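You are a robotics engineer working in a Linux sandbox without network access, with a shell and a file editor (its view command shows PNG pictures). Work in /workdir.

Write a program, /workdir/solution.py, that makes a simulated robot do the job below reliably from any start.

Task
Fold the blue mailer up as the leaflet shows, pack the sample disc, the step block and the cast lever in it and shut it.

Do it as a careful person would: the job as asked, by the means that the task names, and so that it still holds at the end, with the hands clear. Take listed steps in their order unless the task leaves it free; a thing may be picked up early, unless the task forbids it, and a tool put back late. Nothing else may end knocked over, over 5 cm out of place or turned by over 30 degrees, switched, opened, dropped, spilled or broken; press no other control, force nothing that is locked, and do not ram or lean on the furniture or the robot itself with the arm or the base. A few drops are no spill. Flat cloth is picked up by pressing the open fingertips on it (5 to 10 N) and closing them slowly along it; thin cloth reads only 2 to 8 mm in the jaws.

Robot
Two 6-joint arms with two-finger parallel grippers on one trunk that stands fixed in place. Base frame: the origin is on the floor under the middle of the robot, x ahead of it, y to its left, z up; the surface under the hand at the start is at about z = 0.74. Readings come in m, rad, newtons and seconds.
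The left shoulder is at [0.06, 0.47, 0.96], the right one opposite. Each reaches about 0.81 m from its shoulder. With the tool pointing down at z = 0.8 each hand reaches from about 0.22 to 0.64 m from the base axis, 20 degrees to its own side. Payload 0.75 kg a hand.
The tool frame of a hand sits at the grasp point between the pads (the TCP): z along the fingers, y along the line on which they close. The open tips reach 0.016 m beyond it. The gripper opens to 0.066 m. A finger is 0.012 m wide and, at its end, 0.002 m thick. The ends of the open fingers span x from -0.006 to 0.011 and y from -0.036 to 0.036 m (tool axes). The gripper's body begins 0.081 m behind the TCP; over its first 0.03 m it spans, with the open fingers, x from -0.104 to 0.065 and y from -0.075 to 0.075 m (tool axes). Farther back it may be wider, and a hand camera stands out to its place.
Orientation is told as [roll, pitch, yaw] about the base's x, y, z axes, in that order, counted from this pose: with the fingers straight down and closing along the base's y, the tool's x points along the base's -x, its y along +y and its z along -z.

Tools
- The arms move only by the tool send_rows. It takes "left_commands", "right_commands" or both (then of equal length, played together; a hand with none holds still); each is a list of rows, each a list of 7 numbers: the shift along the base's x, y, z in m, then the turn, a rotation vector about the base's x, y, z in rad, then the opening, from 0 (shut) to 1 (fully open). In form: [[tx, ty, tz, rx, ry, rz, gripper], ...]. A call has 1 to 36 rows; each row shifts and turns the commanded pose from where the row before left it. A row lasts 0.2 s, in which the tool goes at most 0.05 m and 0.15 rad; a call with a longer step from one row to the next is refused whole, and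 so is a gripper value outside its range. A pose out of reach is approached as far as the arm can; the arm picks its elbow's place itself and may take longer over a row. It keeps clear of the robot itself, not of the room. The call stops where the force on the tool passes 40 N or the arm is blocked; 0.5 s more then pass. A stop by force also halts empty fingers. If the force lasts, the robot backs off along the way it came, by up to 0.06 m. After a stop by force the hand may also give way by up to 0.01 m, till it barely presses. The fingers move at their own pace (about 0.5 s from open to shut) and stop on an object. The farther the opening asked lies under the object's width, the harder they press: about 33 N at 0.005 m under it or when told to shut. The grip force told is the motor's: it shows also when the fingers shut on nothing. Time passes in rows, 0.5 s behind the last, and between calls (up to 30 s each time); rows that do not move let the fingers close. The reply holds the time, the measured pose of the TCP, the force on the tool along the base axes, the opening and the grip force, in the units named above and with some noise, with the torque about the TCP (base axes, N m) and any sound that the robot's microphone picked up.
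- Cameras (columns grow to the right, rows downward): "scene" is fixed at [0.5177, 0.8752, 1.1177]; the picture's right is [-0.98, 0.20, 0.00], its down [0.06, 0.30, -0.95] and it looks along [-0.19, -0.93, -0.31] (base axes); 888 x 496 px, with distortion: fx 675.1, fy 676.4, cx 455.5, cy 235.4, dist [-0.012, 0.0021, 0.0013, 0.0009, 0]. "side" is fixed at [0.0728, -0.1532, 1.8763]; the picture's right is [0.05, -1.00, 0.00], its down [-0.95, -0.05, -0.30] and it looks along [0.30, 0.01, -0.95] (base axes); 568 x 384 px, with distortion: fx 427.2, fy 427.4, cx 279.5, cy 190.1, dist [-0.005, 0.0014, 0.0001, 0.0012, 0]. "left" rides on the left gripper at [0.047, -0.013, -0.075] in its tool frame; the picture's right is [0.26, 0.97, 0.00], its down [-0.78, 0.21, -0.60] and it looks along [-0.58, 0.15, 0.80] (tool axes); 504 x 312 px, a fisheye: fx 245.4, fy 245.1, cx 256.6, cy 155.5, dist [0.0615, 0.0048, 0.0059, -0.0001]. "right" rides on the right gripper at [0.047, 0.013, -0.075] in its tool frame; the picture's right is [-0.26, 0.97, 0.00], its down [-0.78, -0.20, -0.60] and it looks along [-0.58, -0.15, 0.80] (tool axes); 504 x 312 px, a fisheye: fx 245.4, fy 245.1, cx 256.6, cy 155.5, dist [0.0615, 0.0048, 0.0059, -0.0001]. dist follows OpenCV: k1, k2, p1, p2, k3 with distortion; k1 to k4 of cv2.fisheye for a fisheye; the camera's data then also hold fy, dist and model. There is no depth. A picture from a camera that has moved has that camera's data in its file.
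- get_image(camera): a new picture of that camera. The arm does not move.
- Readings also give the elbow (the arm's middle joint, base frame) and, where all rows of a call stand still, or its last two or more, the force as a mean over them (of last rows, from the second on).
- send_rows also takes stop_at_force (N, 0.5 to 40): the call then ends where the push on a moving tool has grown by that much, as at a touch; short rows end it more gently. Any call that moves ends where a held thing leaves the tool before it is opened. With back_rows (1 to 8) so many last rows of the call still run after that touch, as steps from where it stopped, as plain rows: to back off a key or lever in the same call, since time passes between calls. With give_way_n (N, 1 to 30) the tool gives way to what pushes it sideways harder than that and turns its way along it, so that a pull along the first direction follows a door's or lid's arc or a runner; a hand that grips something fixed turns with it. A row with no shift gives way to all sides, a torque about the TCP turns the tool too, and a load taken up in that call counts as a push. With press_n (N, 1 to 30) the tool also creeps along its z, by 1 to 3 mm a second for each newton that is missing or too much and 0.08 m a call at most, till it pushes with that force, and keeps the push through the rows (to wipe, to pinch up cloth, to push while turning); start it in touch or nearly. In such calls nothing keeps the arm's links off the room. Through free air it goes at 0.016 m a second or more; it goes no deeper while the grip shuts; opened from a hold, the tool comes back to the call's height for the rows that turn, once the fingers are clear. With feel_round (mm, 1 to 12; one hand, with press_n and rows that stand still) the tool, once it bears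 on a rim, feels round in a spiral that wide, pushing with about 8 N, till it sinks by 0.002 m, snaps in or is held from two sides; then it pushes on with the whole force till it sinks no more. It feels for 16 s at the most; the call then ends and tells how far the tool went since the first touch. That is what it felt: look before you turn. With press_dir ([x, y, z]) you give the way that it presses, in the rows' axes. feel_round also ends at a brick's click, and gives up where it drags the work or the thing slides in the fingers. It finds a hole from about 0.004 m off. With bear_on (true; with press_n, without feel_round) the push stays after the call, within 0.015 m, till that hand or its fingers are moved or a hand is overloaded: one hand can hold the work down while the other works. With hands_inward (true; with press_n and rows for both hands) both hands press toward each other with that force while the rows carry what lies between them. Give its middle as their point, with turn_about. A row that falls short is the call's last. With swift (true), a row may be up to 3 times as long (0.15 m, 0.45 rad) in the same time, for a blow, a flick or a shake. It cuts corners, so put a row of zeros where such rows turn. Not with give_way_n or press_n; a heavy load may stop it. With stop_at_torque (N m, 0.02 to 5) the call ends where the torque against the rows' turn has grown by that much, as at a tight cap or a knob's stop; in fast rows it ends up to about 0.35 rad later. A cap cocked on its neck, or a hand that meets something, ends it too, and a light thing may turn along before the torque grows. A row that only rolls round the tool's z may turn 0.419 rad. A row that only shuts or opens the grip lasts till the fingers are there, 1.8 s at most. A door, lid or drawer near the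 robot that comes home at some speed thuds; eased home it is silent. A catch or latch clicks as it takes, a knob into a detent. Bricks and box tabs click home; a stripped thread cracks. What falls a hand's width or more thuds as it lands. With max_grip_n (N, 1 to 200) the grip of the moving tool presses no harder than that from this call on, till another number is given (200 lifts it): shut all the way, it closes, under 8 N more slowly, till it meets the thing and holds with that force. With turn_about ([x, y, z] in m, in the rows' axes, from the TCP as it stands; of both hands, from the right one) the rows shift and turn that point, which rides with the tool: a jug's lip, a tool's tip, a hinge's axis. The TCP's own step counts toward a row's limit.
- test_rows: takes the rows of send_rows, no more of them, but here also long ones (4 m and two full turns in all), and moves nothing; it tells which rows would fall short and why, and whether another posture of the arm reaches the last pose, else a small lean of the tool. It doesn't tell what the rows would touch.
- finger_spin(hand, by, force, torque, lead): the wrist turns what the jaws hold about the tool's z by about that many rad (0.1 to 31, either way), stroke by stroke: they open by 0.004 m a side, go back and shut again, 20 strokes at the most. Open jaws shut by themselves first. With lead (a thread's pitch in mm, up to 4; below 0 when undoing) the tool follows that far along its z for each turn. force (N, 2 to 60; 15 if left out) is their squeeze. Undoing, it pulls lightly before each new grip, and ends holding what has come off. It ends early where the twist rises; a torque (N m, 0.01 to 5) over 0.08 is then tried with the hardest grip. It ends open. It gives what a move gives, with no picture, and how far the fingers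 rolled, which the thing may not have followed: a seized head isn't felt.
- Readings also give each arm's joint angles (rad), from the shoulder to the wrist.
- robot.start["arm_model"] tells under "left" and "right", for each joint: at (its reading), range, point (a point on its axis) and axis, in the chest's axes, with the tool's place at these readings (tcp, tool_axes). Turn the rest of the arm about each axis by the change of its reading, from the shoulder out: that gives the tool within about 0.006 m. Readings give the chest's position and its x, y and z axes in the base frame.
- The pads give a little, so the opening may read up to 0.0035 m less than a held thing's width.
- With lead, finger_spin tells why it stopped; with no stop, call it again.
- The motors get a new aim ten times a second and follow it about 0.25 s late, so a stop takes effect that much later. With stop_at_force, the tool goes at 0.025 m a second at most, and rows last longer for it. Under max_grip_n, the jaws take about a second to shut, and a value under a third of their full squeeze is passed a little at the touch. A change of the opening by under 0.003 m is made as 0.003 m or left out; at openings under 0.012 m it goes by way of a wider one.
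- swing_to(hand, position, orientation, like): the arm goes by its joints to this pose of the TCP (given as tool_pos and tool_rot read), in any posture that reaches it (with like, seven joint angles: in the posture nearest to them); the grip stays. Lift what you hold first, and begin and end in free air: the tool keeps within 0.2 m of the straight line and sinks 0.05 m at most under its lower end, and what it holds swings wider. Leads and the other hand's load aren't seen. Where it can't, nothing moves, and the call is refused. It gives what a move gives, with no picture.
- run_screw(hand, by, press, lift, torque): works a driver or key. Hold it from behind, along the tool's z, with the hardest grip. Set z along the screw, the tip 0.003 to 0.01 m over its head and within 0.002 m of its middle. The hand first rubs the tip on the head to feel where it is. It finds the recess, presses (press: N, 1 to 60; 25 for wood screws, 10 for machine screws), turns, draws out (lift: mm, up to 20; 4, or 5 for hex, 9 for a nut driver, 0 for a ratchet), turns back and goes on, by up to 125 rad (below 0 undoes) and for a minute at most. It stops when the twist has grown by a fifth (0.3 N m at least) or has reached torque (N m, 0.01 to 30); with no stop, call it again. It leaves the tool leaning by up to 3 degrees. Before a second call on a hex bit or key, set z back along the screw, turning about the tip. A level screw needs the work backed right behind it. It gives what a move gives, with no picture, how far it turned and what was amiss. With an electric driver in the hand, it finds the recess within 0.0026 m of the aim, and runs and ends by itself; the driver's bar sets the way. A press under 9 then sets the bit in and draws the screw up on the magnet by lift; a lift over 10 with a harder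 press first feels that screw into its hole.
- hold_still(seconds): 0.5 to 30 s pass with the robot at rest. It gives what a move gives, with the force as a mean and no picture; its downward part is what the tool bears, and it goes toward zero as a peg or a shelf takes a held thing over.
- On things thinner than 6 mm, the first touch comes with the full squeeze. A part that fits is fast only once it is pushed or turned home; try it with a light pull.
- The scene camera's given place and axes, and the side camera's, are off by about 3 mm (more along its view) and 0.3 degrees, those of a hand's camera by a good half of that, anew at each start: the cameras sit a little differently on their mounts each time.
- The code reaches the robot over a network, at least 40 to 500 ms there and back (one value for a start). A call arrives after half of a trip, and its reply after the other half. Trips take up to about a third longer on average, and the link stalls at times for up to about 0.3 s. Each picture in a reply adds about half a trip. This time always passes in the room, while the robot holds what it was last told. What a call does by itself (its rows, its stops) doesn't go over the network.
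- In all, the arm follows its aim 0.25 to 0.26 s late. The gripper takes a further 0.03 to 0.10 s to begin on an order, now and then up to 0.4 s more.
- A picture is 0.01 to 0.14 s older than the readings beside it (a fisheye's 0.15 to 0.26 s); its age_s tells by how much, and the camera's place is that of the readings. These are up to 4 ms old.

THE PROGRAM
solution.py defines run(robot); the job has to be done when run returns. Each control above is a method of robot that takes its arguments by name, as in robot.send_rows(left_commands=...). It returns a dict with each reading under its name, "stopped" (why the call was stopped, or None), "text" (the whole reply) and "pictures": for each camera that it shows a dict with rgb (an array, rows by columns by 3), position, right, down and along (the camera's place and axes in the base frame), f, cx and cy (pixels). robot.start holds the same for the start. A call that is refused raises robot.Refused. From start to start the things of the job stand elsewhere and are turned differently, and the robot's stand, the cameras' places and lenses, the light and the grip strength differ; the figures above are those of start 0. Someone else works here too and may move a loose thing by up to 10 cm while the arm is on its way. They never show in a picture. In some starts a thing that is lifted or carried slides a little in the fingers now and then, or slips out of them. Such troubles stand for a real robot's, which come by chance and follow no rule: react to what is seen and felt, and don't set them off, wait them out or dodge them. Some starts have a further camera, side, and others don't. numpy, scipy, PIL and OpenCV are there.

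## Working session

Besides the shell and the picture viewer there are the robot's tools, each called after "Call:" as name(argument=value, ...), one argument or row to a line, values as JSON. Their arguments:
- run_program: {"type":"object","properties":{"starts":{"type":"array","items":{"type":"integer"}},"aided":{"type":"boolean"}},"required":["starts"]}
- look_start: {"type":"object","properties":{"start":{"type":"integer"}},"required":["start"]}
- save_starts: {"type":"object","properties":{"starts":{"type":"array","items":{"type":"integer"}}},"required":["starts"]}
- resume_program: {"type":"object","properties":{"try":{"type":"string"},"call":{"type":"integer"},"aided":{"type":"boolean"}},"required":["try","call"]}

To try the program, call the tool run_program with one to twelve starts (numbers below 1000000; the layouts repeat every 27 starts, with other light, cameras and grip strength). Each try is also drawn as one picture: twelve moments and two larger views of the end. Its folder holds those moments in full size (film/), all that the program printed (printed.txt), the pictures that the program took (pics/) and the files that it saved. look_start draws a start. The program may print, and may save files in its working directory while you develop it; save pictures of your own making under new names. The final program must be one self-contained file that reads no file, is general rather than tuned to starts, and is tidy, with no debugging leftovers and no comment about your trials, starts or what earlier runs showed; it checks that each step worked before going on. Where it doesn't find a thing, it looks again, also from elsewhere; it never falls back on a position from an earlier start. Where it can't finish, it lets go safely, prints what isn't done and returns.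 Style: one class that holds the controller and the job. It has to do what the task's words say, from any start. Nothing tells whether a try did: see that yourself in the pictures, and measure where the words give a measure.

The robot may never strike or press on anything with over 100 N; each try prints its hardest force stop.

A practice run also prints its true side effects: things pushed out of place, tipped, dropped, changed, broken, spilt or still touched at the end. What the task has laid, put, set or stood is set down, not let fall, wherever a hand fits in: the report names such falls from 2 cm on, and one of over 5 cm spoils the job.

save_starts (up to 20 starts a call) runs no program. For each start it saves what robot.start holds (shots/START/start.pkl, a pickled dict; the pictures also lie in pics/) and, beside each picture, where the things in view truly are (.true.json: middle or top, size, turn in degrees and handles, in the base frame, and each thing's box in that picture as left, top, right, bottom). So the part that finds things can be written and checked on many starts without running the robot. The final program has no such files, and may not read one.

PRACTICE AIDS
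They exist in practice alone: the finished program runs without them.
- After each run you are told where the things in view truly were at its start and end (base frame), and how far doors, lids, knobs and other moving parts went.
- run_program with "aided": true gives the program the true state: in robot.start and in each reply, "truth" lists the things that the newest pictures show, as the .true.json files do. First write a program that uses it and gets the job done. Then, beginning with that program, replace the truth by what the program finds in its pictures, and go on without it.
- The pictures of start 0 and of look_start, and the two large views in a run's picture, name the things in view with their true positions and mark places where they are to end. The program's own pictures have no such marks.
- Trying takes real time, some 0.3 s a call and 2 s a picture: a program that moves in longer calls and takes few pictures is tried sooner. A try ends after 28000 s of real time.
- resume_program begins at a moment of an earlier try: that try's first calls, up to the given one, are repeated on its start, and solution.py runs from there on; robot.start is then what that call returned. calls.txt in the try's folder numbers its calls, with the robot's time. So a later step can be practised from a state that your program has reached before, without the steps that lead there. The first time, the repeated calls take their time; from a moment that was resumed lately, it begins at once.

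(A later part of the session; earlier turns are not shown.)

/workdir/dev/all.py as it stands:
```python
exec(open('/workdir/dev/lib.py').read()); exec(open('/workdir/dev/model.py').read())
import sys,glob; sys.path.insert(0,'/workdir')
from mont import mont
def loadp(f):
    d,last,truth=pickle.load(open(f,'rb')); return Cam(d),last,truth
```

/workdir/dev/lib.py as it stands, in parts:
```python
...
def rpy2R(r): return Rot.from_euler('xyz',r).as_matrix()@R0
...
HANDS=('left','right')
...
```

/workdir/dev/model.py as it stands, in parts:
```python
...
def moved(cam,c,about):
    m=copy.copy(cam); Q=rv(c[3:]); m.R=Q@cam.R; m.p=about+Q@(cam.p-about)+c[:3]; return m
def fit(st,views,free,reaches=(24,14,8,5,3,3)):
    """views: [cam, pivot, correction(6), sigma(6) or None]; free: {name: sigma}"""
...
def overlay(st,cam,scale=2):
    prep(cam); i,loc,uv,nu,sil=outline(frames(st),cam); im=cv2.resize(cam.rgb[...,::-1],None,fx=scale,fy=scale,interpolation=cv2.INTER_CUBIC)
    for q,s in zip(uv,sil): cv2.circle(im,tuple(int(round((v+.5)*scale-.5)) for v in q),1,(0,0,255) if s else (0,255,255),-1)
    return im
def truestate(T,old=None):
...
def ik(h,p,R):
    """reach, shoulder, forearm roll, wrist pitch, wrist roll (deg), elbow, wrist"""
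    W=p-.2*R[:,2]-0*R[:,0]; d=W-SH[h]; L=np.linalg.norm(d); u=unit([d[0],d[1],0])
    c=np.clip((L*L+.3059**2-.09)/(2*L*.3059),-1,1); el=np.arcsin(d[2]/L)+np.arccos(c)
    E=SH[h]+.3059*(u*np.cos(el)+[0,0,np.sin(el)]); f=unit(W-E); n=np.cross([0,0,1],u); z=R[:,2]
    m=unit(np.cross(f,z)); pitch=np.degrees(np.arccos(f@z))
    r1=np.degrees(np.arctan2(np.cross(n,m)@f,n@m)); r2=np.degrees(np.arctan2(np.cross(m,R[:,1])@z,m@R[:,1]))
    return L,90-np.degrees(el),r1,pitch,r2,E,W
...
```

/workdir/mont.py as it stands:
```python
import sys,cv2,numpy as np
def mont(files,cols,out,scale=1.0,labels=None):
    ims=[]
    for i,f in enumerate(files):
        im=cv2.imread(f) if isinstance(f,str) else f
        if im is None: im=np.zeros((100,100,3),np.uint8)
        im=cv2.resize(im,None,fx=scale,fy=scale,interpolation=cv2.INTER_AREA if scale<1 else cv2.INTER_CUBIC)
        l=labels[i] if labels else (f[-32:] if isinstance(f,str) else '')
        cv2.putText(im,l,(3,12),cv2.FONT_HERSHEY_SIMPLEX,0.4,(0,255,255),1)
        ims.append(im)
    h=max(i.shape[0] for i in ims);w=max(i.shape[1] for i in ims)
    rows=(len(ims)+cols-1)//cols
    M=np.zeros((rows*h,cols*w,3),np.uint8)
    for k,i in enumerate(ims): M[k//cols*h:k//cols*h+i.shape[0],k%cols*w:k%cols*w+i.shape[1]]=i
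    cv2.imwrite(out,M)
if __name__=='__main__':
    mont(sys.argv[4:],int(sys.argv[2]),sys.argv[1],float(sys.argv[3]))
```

```bash
cd /workdir; cat > dev/g.py <<'EOF'
exec(open('/workdir/dev/all.py').read())
SIG=[.006]*3+[.07]*3
ims=[]; out=[]
for run in ('010_start20','010_start10'):
  fs=sorted(glob.glob(f'runs/{run}/p*.pkl')); st=truestate(loadp(fs[1])[2])
  for f in fs:
    cam,last,T=loadp(f); h=f.split('_')[-1][:-4]; t=time.time()
    if h in HANDS:
        R=rpy2R(last[h+'_tool_rot']); piv=np.array(last[h+'_tool_pos'])+R@[.004,0,.016]
        s,c,q=fit(st,[[cam,piv,np.zeros(6),SIG]],{},(40,28,16,8,5,3,3)); c=c[0]
        j=np.array(last[h+'_joint angles']); out.append((run,h,c,j,piv,R))
        print(f[-14:-4],(c[:3]*1000).round(1),np.degrees(c[3:]).round(1),'tool',np.degrees(R.T@c[3:]).round(1),q['good'],q['tot'],round(q['rms'],2),'sd',(q['sd'][:3]*1000).round(1),np.degrees(j[[0,1,3,4,5,6]]).round(0),np.round(ik(h,np.array(last[h+'_tool_pos']),R)[1:5]))
        if run.endswith('20') and h=='left' and len(ims)<9: ims.append(overlay(st,moved(cam,c,piv),1.2))
    else:
        s,c,q=fit(st,[[cam,cam.p,np.zeros(6),None]],dict(x=.02,y=.02,yaw=5)); print(h,{k:round(s[k]-st[k],4) for k in('x','y','yaw')},q,time.time()-t)
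mont(ims,3,'v/a.png'); pickle.dump(out,open('dev/cal.pkl','wb'))
EOF
python3 dev/g.py
```

```text
scene {'x': np.float64(0.0005), 'y': np.float64(-0.0184), 'yaw': np.float64(-0.0944)} {'n': 342, 'good': 288, 'tot': 347, 'rms': 0.9434632311876047, 'sd': array([0.0004, 0.0007, 0.1216])} 0.13752269744873047
side {'x': np.float64(0.0047), 'y': np.float64(0.0054), 'yaw': np.float64(-0.0521)} {'n': 343, 'good': 334, 'tot': 347, 'rms': 0.6504057681379632, 'sd': array([0.0005, 0.0007, 0.1814])} 0.11236977577209473
/p005_left [-6.6 -3.1 -1.3] [-0.5 -0.1 -4.4] tool [0.5 3.5 2.6] 186 196 0.58 sd [0.6 0.7 1. ] [ -2.  24. 136.  76.  58. -66.] [ 35. -76.  58.  66.]
/p007_left [-2.   3.3 -3.6] [ 1.   1.  -4.2] tool [-1.   2.4  3.6] 93 114 0.62 sd [2.  1.  3.7] [ 18.  11. 133.  35.  35. -10.] [ 22. -35.  35.  10.]
/p009_left [2.7 5.2 1.7] [ 4.  0. -3.] tool [-4.   0.   3.1] 46 47 0.59 sd [2.2 3.1 5.2] [ 34.  11. 122.  -0.  47.  34.] [ 22.   0.  47. -34.]
/p011_left [-6.4 -3.  -0.9] [ 0.2  0.  -4.6] tool [3.3 0.3 3.2] 223 232 0.35 sd [0.8 0.9 0.7] [  13.   11.  135.   69.   48. -132.] [ 22. -69.  48. 132.]
/p013_left [-7.1 -4.5 -0.5] [ 0.  -0.3 -4.7] tool [3.2 0.1 3.5] 190 197 0.39 sd [0.8 0.7 0.5] [  23.   16.  133.   78.   43. -133.] [ 28. -78.  43. 133.]
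/p015_left [-8.4 -5.8 -0.2] [-0.  -0.4 -4.4] tool [3.4 0.  2.8] 245 253 0.43 sd [0.8 0.9 0.6] [  16.   27.  122.   82.   54. -141.] [ 38. -82.  54. 141.]
/p017_left [-4.4 -7.6  2.9] [-0.8 -1.1 -4.7] tool [ 2.8 -1.1  3.8] 196 207 0.42 sd [0.9 1.3 0.8] [  35.    7.  151.  123.   30. -152.] [  18. -123.   30.  153.]
/p019_left [ 1.   1.7 -1.8] [ 2.4 -0.8 -3.7] tool [-0.4  1.7  4.1] 174 189 0.44 sd [0.8 1.3 0.8] [ 54.   9. 129.   7.  22. -13.] [20. -7. 22. 13.]
/p021_left [ 4.6  3.1 -0.2] [ 2.9 -1.2 -3. ] tool [-2.2  1.5  3.4] 164 171 0.38 sd [1.  1.8 1.1] [ 54.  21. 101.  -1.  48.   4.] [32.  1. 48. -4.]
/p023_left [-1.9 -2.1 -3.4] [ 2.1 -0.  -4. ] tool [1.  1.8 4. ] 130 135 0.45 sd [1.1 0.9 1.8] [ 29.  16. 115.  35.  28. -59.] [ 28. -35.  28.  59.]
/p025_left [-4.1 -9.2 -1.4] [ 0.8 -0.5 -4.5] tool [2.6 0.5 3.8] 133 137 0.57 sd [1.1 0.9 1.4] [  18.   27.  112.   82.   29. -113.] [ 38. -82.  29. 113.]
/p027_left [ 1.8  3.5 -1.3] [ 2.7  0.3 -3.2] tool [0.8 2.9 3. ] 207 218 0.49 sd [0.7 0.8 1. ] [ 26.  21.  99.  12.  59. -69.] [ 32. -12.  59.  69.]
/p029_left [-6.5 -3.4 -1.1] [-0.5 -0.1 -4.4] tool [0.6 3.6 2.6] 187 195 0.57 sd [0.6 0.7 1. ] [ -1.  24. 136.  76.  58. -67.] [ 35. -76.  58.  67.]
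/p031_left [-7.2 -4.6 -0.5] [-0.1 -0.2 -4.7] tool [3.2 0.1 3.5] 177 183 0.37 sd [0.8 0.7 0.5] [  23.   17.  132.   78.   43. -133.] [ 29. -78.  43. 133.]
p034_right [ 9.  -3.   1.6] [ 1.1 -1.8 -0.8] tool [-1.1 -1.7 -1.1] 188 200 0.53 sd [1.6 1.3 2.2] [ 20.  23. 138.  97.  51. -68.] [ 34.  97.  51. -68.]
p036_right [ 4.  -2.3  0.7] [ 0.9 -0.   0.2] tool [-0.9  0.  -0.2] 93 141 0.56 sd [1.8 0.8 3.2] [ 38.  14. 128.  33.  30.  10.] [25. 33. 30. 11.]
p038_right [ 1.5 -1.6  0.9] [-0.2  0.4  0.5] tool [ 0.2  0.5 -0.5] 75 83 0.54 sd [1.8 2.6 3.7] [ 48.  17. 112.   1.  50.  48.] [29.  1. 50. 48.]
p040_right [ 5.  -0.6  5. ] [ 1.4 -0.9  0.2] tool [ 0.5 -1.4 -0.9] 236 246 0.43 sd [1.  0.9 0.7] [  33.   13.  130.   78.   38. -123.] [  24.   78.   38. -122.]
p042_right [ 5.  -0.2  4.9] [ 1.3 -0.9  0.1] tool [ 0.5 -1.3 -0.8] 211 219 0.43 sd [0.9 0.7 0.6] [  39.   21.  124.   83.   35. -123.] [  32.   83.   35. -123.]
p044_right [ 6.1 -0.8  5.5] [ 1.4 -1.3 -0.3] tool [ 0.9 -1.3 -0.9] 257 265 0.5 sd [0.9 0.9 0.6] [  30.   29.  116.   89.   46. -133.] [  40.   89.   46. -133.]
p046_right [ 6.2 -2.5  3.8] [ 0.6 -1.1  0.1] tool [ 0.5 -0.9 -0.7] 208 220 0.44 sd [0.8 1.1 0.7] [  55.   14.  137.  138.   18. -151.] [  25.  139.   18. -151.]
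p048_right [ 4.1 -1.9  2.6] [ 0.6 -0.3  0.3] tool [-0.2 -0.7 -0.3] 191 219 0.45 sd [0.8 1.1 0.8] [  58.   14.  130.   94.    7. -100.] [  25.   94.    7. -101.]
p050_right [ 3.2 -1.8  2.2] [0.1 0.  0.6] tool [-0.4 -0.1 -0.5] 170 181 0.38 sd [1.2 1.3 1. ] [ 58.  21. 105.   5.  27.  -3.] [32.  5. 27. -3.]
p052_right [ 5.8 -2.3  4.5] [ 0.8 -1.   0.2] tool [ 0.2 -1.2 -0.6] 201 204 0.42 sd [1.4 1.  1.2] [  32.   18.  121.   91.   25. -117.] [  29.   91.   25. -117.]
p054_right [ 6.5 -4.3  5.1] [ 0.7 -1.7 -0.7] tool [ 1.2 -1.2 -0.8] 187 198 0.44 sd [2.5 2.1 1.9] [  21.   32.  116.  113.   44. -148.] [  44.  113.   44. -148.]
p056_right [2.7 0.3 4. ] [ 1.7 -0.1  0.8] tool [-0.2 -1.6 -1. ] 239 259 0.49 sd [0.9 0.8 0.8] [ 26.  21. 103.  34.  56. -89.] [ 32.  34.  56. -89.]
p058_right [ 9.7 -5.9  0.9] [ 0.2 -2.2 -1.2] tool [-0.3 -2.2 -1.3] 163 173 0.51 sd [2.6 2.5 2.5] [  15.   25.  152.  124.   60. -104.] [  36.  124.   60. -104.]
p060_right [ 6.7 -1.6  5.7] [ 1.4 -1.6 -0.6] tool [ 1.4 -1.2 -1.3] 247 259 0.53 sd [1.3 1.  0.6] [  27.   27.  130.   97.   57. -154.] [  38.   97.   57. -155.]
scene {'x': np.float64(0.0063), 'y': np.float64(-0.014), 'yaw': np.float64(0.3603)} {'n': 338, 'good': 315, 'tot': 337, 'rms': 0.8526471181084952, 'sd': array([0.0004, 0.0008, 0.1322])} 0.08209991455078125
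side {'x': np.float64(0.0003), 'y': np.float64(0.0016), 'yaw': np.float64(-0.1145)} {'n': 301, 'good': 296, 'tot': 294, 'rms': 0.7030561300657213, 'sd': array([0.0006, 0.0008, 0.2071])} 0.10963678359985352
/p005_left [-14.9  -0.6  -8.9] [ 2.2 -1.4 -5.7] tool [-2.2  3.8  4.5] 153 186 0.62 sd [3.4 1.4 2.6] [  7.  25. 131.  81.  55. -62.] [ 37. -82.  55.  62.]
/p007_left [-6.8  2.1 -4.1] [ 2.2 -2.6 -5. ] tool [-2.3 -0.8  5.5] 59 63 0.53 sd [2.4 1.  3.9] [ 25.  16. 125.  32.  36.  -1.] [ 27. -32.  36.   1.]
/p009_left [-1.6  1.2  1.1] [ 1.1 -2.  -4.8] tool [-1.  -2.   4.8] 42 47 0.64 sd [2.5 3.2 5.3] [ 38.  17. 114.  -0.  49.  38.] [ 28.   0.  49. -38.]
/p011_left [-13.1   7.5  -9.3] [ 2.8 -2.2 -4.7] tool [1.8 2.8 4.8] 246 260 0.4 sd [0.6 0.7 0.6] [  20.   15.  129.   71.   45. -127.] [ 26. -71.  46. 127.]
/p013_left [-13.6   6.6  -9.4] [ 2.6 -2.5 -4.8] tool [1.6 2.7 5.1] 209 218 0.38 sd [0.7 0.8 0.5] [  28.   20.  125.   77.   41. -127.] [ 31. -77.  41. 127.]
/p015_left [-16.4   3.9 -11.8] [ 2.9 -2.2 -4.4] tool [2.3 2.9 4.3] 245 254 0.47 sd [0.9 0.7 0.5] [  22.   30.  114.   83.   51. -134.] [ 41. -83.  51. 134.]
/p017_left [-17.1   3.8  -6.9] [ 2.8 -2.1 -5.1] tool [1.5 2.  5.7] 201 206 0.39 sd [0.8 1.2 0.8] [  41.   12.  141.  122.   25. -146.] [  24. -122.   25.  146.]
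/p019_left [-7.4  0.2 -0.1] [ 1.5 -3.4 -5. ] tool [-1.7 -0.4  6. ] 185 196 0.39 sd [0.7 1.3 0.9] [ 55.  16. 118.   5.  26.  -8.] [27. -4. 26.  8.]
/p021_left [-4.   0.7  0.5] [ 1.8 -3.7 -4.3] tool [-3.1 -1.   5. ] 165 167 0.4 sd [1.  1.7 0.9] [55. 28. 89. -1. 53.  5.] [39.  0. 53. -5.]
/p023_left [-7.8  1.3 -3.2] [ 2.9 -3.2 -4.3] tool [-1.6  1.   5.8] 129 133 0.51 sd [1.2 0.8 1.7] [ 33.  23. 105.  29.  29. -49.] [ 34. -29.  29.  49.]
/p025_left [-13.5  -0.3  -7.5] [ 3.6 -2.4 -4.1] tool [0.2 2.  5.6] 143 146 0.58 sd [0.8 1.  1.2] [  23.   32.  104.   78.   26. -104.] [ 43. -78.  26. 104.]
/p027_left [-0.7  6.6  0.1] [ 3.  -2.8 -4. ] tool [-2.1  3.1  4.3] 211 229 0.48 sd [0.7 0.7 1. ] [ 30.  27.  89.  11.  62. -65.] [ 38. -11.  62.  65.]
/p029_left [-15.   -0.9  -8.9] [ 2.2 -1.4 -5.7] tool [-2.1  3.8  4.5] 153 188 0.63 sd [3.4 1.5 2.6] [  7.  25. 132.  82.  55. -63.] [ 37. -82.  55.  63.]
/p031_left [-13.8   6.8  -9.5] [ 2.6 -2.5 -4.8] tool [1.6 2.8 5.1] 204 212 0.38 sd [0.6 0.8 0.5] [  28.   21.  125.   78.   41. -127.] [ 32. -78.  41. 127.]
p034_right [ 0.3 -0.7  2.1] [ 0.8  1.3 -1.7] tool [-0.8 -0.7  2. ] 187 203 0.49 sd [0.6 0.8 1.1] [ 10.  23. 137.  86.  54. -65.] [ 34.  86.  54. -65.]
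p036_right [-0.3 -0.1 -0.5] [ 0.7  0.5 -2. ] tool [-0.8 -0.2  2.1] 73 116 0.44 sd [2.1 0.8 3.9] [ 29.  13. 130.  34.  33.   1.] [24. 34. 33.  2.]
p038_right [-1.4 -0.3 -0.1] [ 0.3  0.1 -2.1] tool [-0.3  0.1  2.1] 49 66 0.6 sd [2.1 3.1 5.2] [ 42.  15. 116.   1.  49.  41.] [26.  1. 49. 42.]
p040_right [ 0.  -1.9  1.2] [ 0.7  1.5 -1.4] tool [-0.1 -0.8  2. ] 220 229 0.45 sd [0.8 0.9 0.9] [  25.   12.  131.   73.   43. -125.] [  23.   73.   43. -125.]
p042_right [ 0.4 -1.8  1.3] [ 0.7  1.4 -1.4] tool [-0.1 -0.7  2. ] 216 220 0.43 sd [0.8 0.7 0.6] [  32.   19.  126.   79.   39. -125.] [  30.   79.   39. -125.]
p044_right [ 0.8 -1.2  1.7] [ 0.7  1.6 -1.3] tool [ 0.2 -0.7  2. ] 250 266 0.52 sd [0.9 0.8 0.7] [  23.   29.  117.   84.   50. -135.] [  40.   84.   50. -135.]
p046_right [-0.2 -2.4  1.1] [ 0.9  1.3 -1.5] tool [-0.1 -0.4  2.1] 203 212 0.38 sd [0.8 1.1 0.8] [  46.   11.  141.  128.   23. -147.] [  23.  128.   23. -147.]
p048_right [-0.6 -1.8  0.9] [ 0.8  1.2 -1.7] tool [-0.2 -0.3  2.2] 184 204 0.42 sd [0.8 1.1 0.9] [ 52.  11. 132.  70.  10. -80.] [ 22.  69.  10. -79.]
p050_right [-0.9 -1.4  1.1] [ 0.8  1.  -1.7] tool [-0.5 -0.2  2.1] 169 180 0.42 sd [1.1 1.4 1. ] [ 53.  19. 107.   6.  30.  -7.] [30.  6. 30. -7.]
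p052_right [ 0.  -1.7  1.3] [ 1.2  1.3 -1.5] tool [-0.2 -0.5  2.3] 213 216 0.45 sd [1.3 0.9 1.3] [  26.   17.  119.   77.   28. -107.] [  28.   77.   28. -106.]
p054_right [ 0.8 -1.7  0.9] [ 1.3  1.4 -1.3] tool [ 0.2 -0.6  2.2] 191 198 0.46 sd [2.4 1.7 1.8] [  15.   32.  114.  104.   43. -142.] [  43.  104.   43. -142.]
p056_right [-0.6 -1.5  1.3] [ 0.6  1.2 -1.7] tool [-0.4 -0.9  1.9] 230 239 0.51 sd [0.8 0.8 0.9] [ 22.  21. 101.  29.  59. -89.] [ 32.  29.  59. -89.]
p058_right [ 1.4 -0.9  0.7] [ 1.2  1.1 -1.6] tool [-0.6 -0.9  2. ] 177 180 0.43 sd [2.4 2.1 2.5] [  4.  24. 147. 106.  58. -95.] [ 35. 106.  58. -95.]
p060_right [ 0.8 -1.5  1.3] [ 0.5  1.6 -1.1] tool [ 0.2 -0.7  1.9] 252 261 0.49 sd [1.1 1.  0.6] [  21.   25.  129.   89.   57. -150.] [  36.   89.   57. -150.]
```

View /workdir/v/a.png

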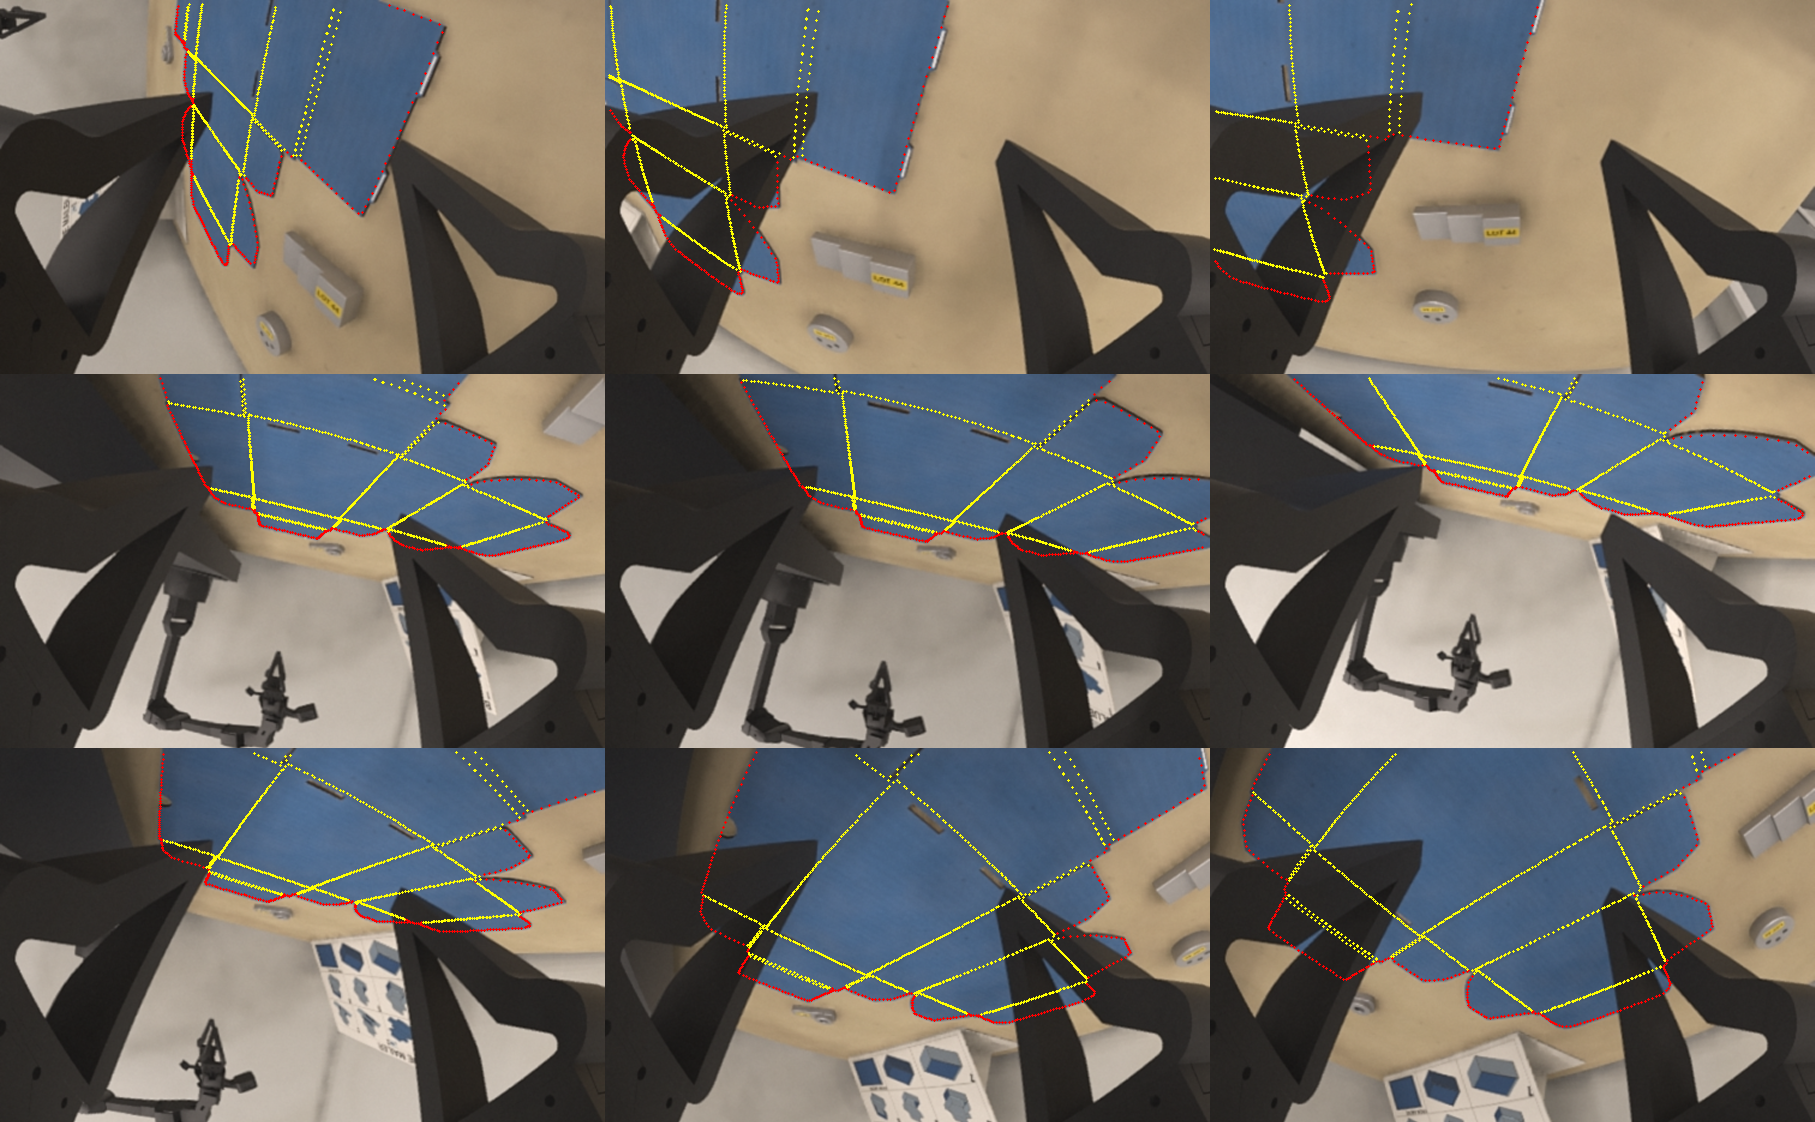

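```bash
cd /workdir && ls && ls dev runs && cat mk.sh && cat dev/lib.py
```

```text
dev
mk.sh
mont.py
pics
runs
shots
solution.py
start0
v
dev:
all.py
avg.npy
avg.py
cal.pkl
g.py
lib.py
model.py

runs:
003_start0
004_start20
005_start20
006_start20
007_start20
008_start20
009_start20
010_start10
010_start20
#!/bin/bash
cat /workdir/dev/lib.py /workdir/dev/model.py - > /workdir/solution.py
import numpy as np, cv2, pickle, os, time, json
from scipy.spatial.transform import Rotation as Rot
np.set_printoptions(precision=4,suppress=True,linewidth=200)
R0=np.diag([-1.,1,-1])
def rpy2R(r): return Rot.from_euler('xyz',r).as_matrix()@R0
def rv(v): return Rot.from_rotvec(v).as_matrix()
def logR(R): return Rot.from_matrix(R).as_rotvec()
def unit(v): v=np.asarray(v,float); return v/np.linalg.norm(v)
def Rz(a): return rv([0,0,a])
D=np.radians
def frame(z,y):
    z=unit(z); y=np.asarray(y,float); y=unit(y-z*(y@z)); return np.stack([np.cross(y,z),y,z],1)
def aim(az,tilt,roll=0):
    """tool leaning: points towards azimuth az (deg), tilt deg from straight down; roll 0: jaws horizontal, fisheye camera underneath"""
    return Rz(D(az))@rv([0,-D(tilt),0])@R0@Rz(D(roll))
class Cam:
    def __init__(s,d):
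        s.p=np.array(d['position'],float); R=np.stack([d['right'],d['down'],d['along']],1).astype(float)
        u,_,v=np.linalg.svd(R); s.R=u@v
        s.fx=d['f']; s.fy=d.get('fy',d['f']); s.cx=d['cx']; s.cy=d['cy']; s.k=np.array(d.get('dist',[0]*5),float); s.fish=d.get('model')=='fisheye'
        s.rgb=d.get('rgb'); s.d=d
    def proj(s,P):
        q=(np.asarray(P,float)-s.p)@s.R; k=s.k
        if s.fish:
            r=np.hypot(q[...,0],q[...,1])+1e-12; t=np.arctan2(r,q[...,2]); t2=t*t
            g=t*(1+t2*(k[0]+t2*(k[1]+t2*(k[2]+t2*k[3]))))/r; x=q[...,0]*g; y=q[...,1]*g
        else:
            z=np.maximum(q[...,2],1e-3); a=q[...,0]/z; b=q[...,1]/z; r2=a*a+b*b; g=1+r2*(k[0]+r2*(k[1]+r2*k[4]))
            x=a*g+2*k[2]*a*b+k[3]*(r2+2*a*a); y=b*g+k[2]*(r2+2*b*b)+2*k[3]*a*b
        return np.stack([s.fx*x+s.cx,s.fy*y+s.cy],-1)
    def rays(s,uv):
        uv=np.asarray(uv,float); sh=uv.shape[:-1]; K=np.array([[s.fx,0,s.cx],[0,s.fy,s.cy],[0,0,1]])
        if s.fish:
            x=(uv[...,0]-s.cx)/s.fx; y=(uv[...,1]-s.cy)/s.fy; d=np.hypot(x,y)+1e-12; t=d.copy(); k=s.k
            for _ in range(12):
                t2=t*t; t=d/(1+t2*(k[0]+t2*(k[1]+t2*(k[2]+t2*k[3]))))
            q=np.stack([np.sin(t)*x/d,np.sin(t)*y/d,np.cos(t)],-1)
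        else:
            n=cv2.undistortPoints(uv.reshape(-1,1,2),K,s.k).reshape(*sh,2); q=np.concatenate([n,np.ones(sh+(1,))],-1); q/=np.linalg.norm(q,axis=-1,keepdims=True)
        return q@s.R.T
    def onplane(s,uv,z):
        r=s.rays(uv); return s.p+r*((z-s.p[2])/r[...,2:3])
    def ortho(s,x0,x1,y0,y1,z,res=0.001):
        X,Y=np.meshgrid(np.arange(x1,x0,-res),np.arange(y1,y0,-res),indexing='ij')
        uv=s.proj(np.stack([X,Y,np.full_like(X,z)],-1)).astype(np.float32)
        return cv2.remap(s.rgb,uv[...,0],uv[...,1],cv2.INTER_CUBIC)
def loadcam(path):
    d=json.load(open(path[:-4]+'.json')); d['rgb']=cv2.imread(path)[...,::-1].copy(); return Cam(d)
SH={'left':np.array([.06,.47,.96]),'right':np.array([.06,-.47,.96])}
HANDS=('left','right')
class Bot:
    def __init__(s,robot,resume=None):
        s.r=robot; s.n=0; s.last=robot.start; s.truth={}; s.mem={}; s.log={}
        s.cmd={}; s.grip={}
        if resume:
            st=pickle.load(open(f'/workdir/runs/{resume[0]}/state.pkl','rb')); s.n=resume[1]
            s.log={k:v for k,v in st.items() if k<=s.n}
            s.cmd,s.grip,s.last,s.truth,s.mem=pickle.loads(st[s.n])
        else:
            for h in HANDS: s.cmd[h]=s.pose(h); s.grip[h]=1.
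            s.note(robot.start)
    def note(s,r):
        for t in r.get('truth',[]): s.truth[t['name'].replace('blue mailer ','')]=dict(t,n=s.n)
        if 'left_tool_pos' in r: s.last={k:v for k,v in r.items() if k not in('pictures',)}
    def save(s):
        s.log[s.n]=pickle.dumps((s.cmd,s.grip,s.last,s.truth,s.mem)); pickle.dump(s.log,open('state.pkl','wb'))
    def call(s,name,**kw):
        r=getattr(s.r,name)(**kw); s.n+=1; s.note(r); s.save(); return r
    def pose(s,h): return np.array(s.last[h+'_tool_pos']),rpy2R(s.last[h+'_tool_rot'])
    def F(s,h): return np.array(s.last[h+'_contact_force'])
    def pic(s,*cams):
        out=[Cam(s.call('get_image',camera=c)['pictures'][c]) for c in cams]
        return out[0] if len(out)==1 else out
    def path(s,h,wps,v,w):
        p,R=s.cmd[h]; g=s.grip[h]; rows=[]
        for wp in wps:
            p1=p if wp[0] is None else np.array(wp[0],float); R1=R if len(wp)<2 or wp[1] is None else wp[1]; g=g if len(wp)<3 or wp[2] is None else wp[2]
            dr=logR(R1@R.T); n=max(1,int(np.ceil(max(np.linalg.norm(p1-p)/(v*.2),np.linalg.norm(dr)/(w*.2))-1e-6)))
            rows+=[[*((p1-p)/n),*(dr/n),g]]*n; p,R=p1,R1
        return rows
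    def move(s,left=None,right=None,v=.2,w=.7,wait=0,**kw):
        rows={h:s.path(h,wps,v,w) for h,wps in (('left',left),('right',right)) if wps}
        n=max(map(len,rows.values()))+wait
        for h in rows: rows[h]+=[[0.]*6+[rows[h][-1][6]]]*(n-len(rows[h]))
        for i in range(0,n,36):
            for h in rows:
                p,R=s.cmd[h]
                for row in rows[h][i:i+36]: p=p+row[:3]; R=rv(row[3:6])@R; s.grip[h]=row[6]
                s.cmd[h]=(p,R)
            r=s.call('send_rows',**{h+'_commands':[[float(x) for x in row] for row in rows[h][i:i+36]] for h in rows},**kw)
            extra=[l for l in r['text'].split('\n') if not l.startswith(('t:','left_','right_','chest','left joints','right joints'))]
            if extra: print('   #',s.n,extra)
            if r['stopped']:
                for h in rows: s.cmd[h]=s.pose(h)
                s.save(); return r
        return r
    def go(s,h,*wps,**kw): return s.move(**{h:list(wps)},**kw)
    def rel(s,h,d,**kw): return s.go(h,(s.cmd[h][0]+np.array(d),),**kw)
    def show(s,h,tag=''):
        p,R=s.pose(h); c,Rc=s.cmd[h]
        print(f'{s.n:3d} {tag} {h[0]} p',p,'err',((p-c)*1000).round(1),np.degrees(logR(R@Rc.T)).round(1),'F',s.F(h),'w',s.last[h+'_width'])
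    def angles(s,tag=''):
        def short(k): return ''.join(w[0] for w in k.split()).upper() if k not in('lid',) else k
        m=s.truth['blue mailer']
        print(f'{s.n:3d} {tag}',m['centre'],m['yaw'],m['tilt'],' '.join(f"{short(k)}={t['now']:.0f}" for k,t in sorted(s.truth.items()) if 'now' in t and t['n']==s.n and abs(t['now'])>.4))
    def box(s):
        m=s.truth['blue mailer']; c=np.array([*m['centre'][:2],0.74]); R=Rz(D(m['yaw']+90))
        return (lambda x,y,z: c+R@np.array([x,y,z])/1000), m['yaw']+90
    def snap(s,*cams):
        for c in cams:
            im=s.pic(c); cv2.imwrite(f'p{s.n:03d}_{c}.png',im.rgb[...,::-1])
            pickle.dump((im.d,s.last,s.truth),open(f'p{s.n:03d}_{c}.pkl','wb'))
def tcp(tip,R,y=0.): return np.asarray(tip,float)-R@np.array([0.002,y,0.016])
def lowy(R,g=1.): return (1 if R[2,1]<0 else -1)*(0.033*g+0.001)
```

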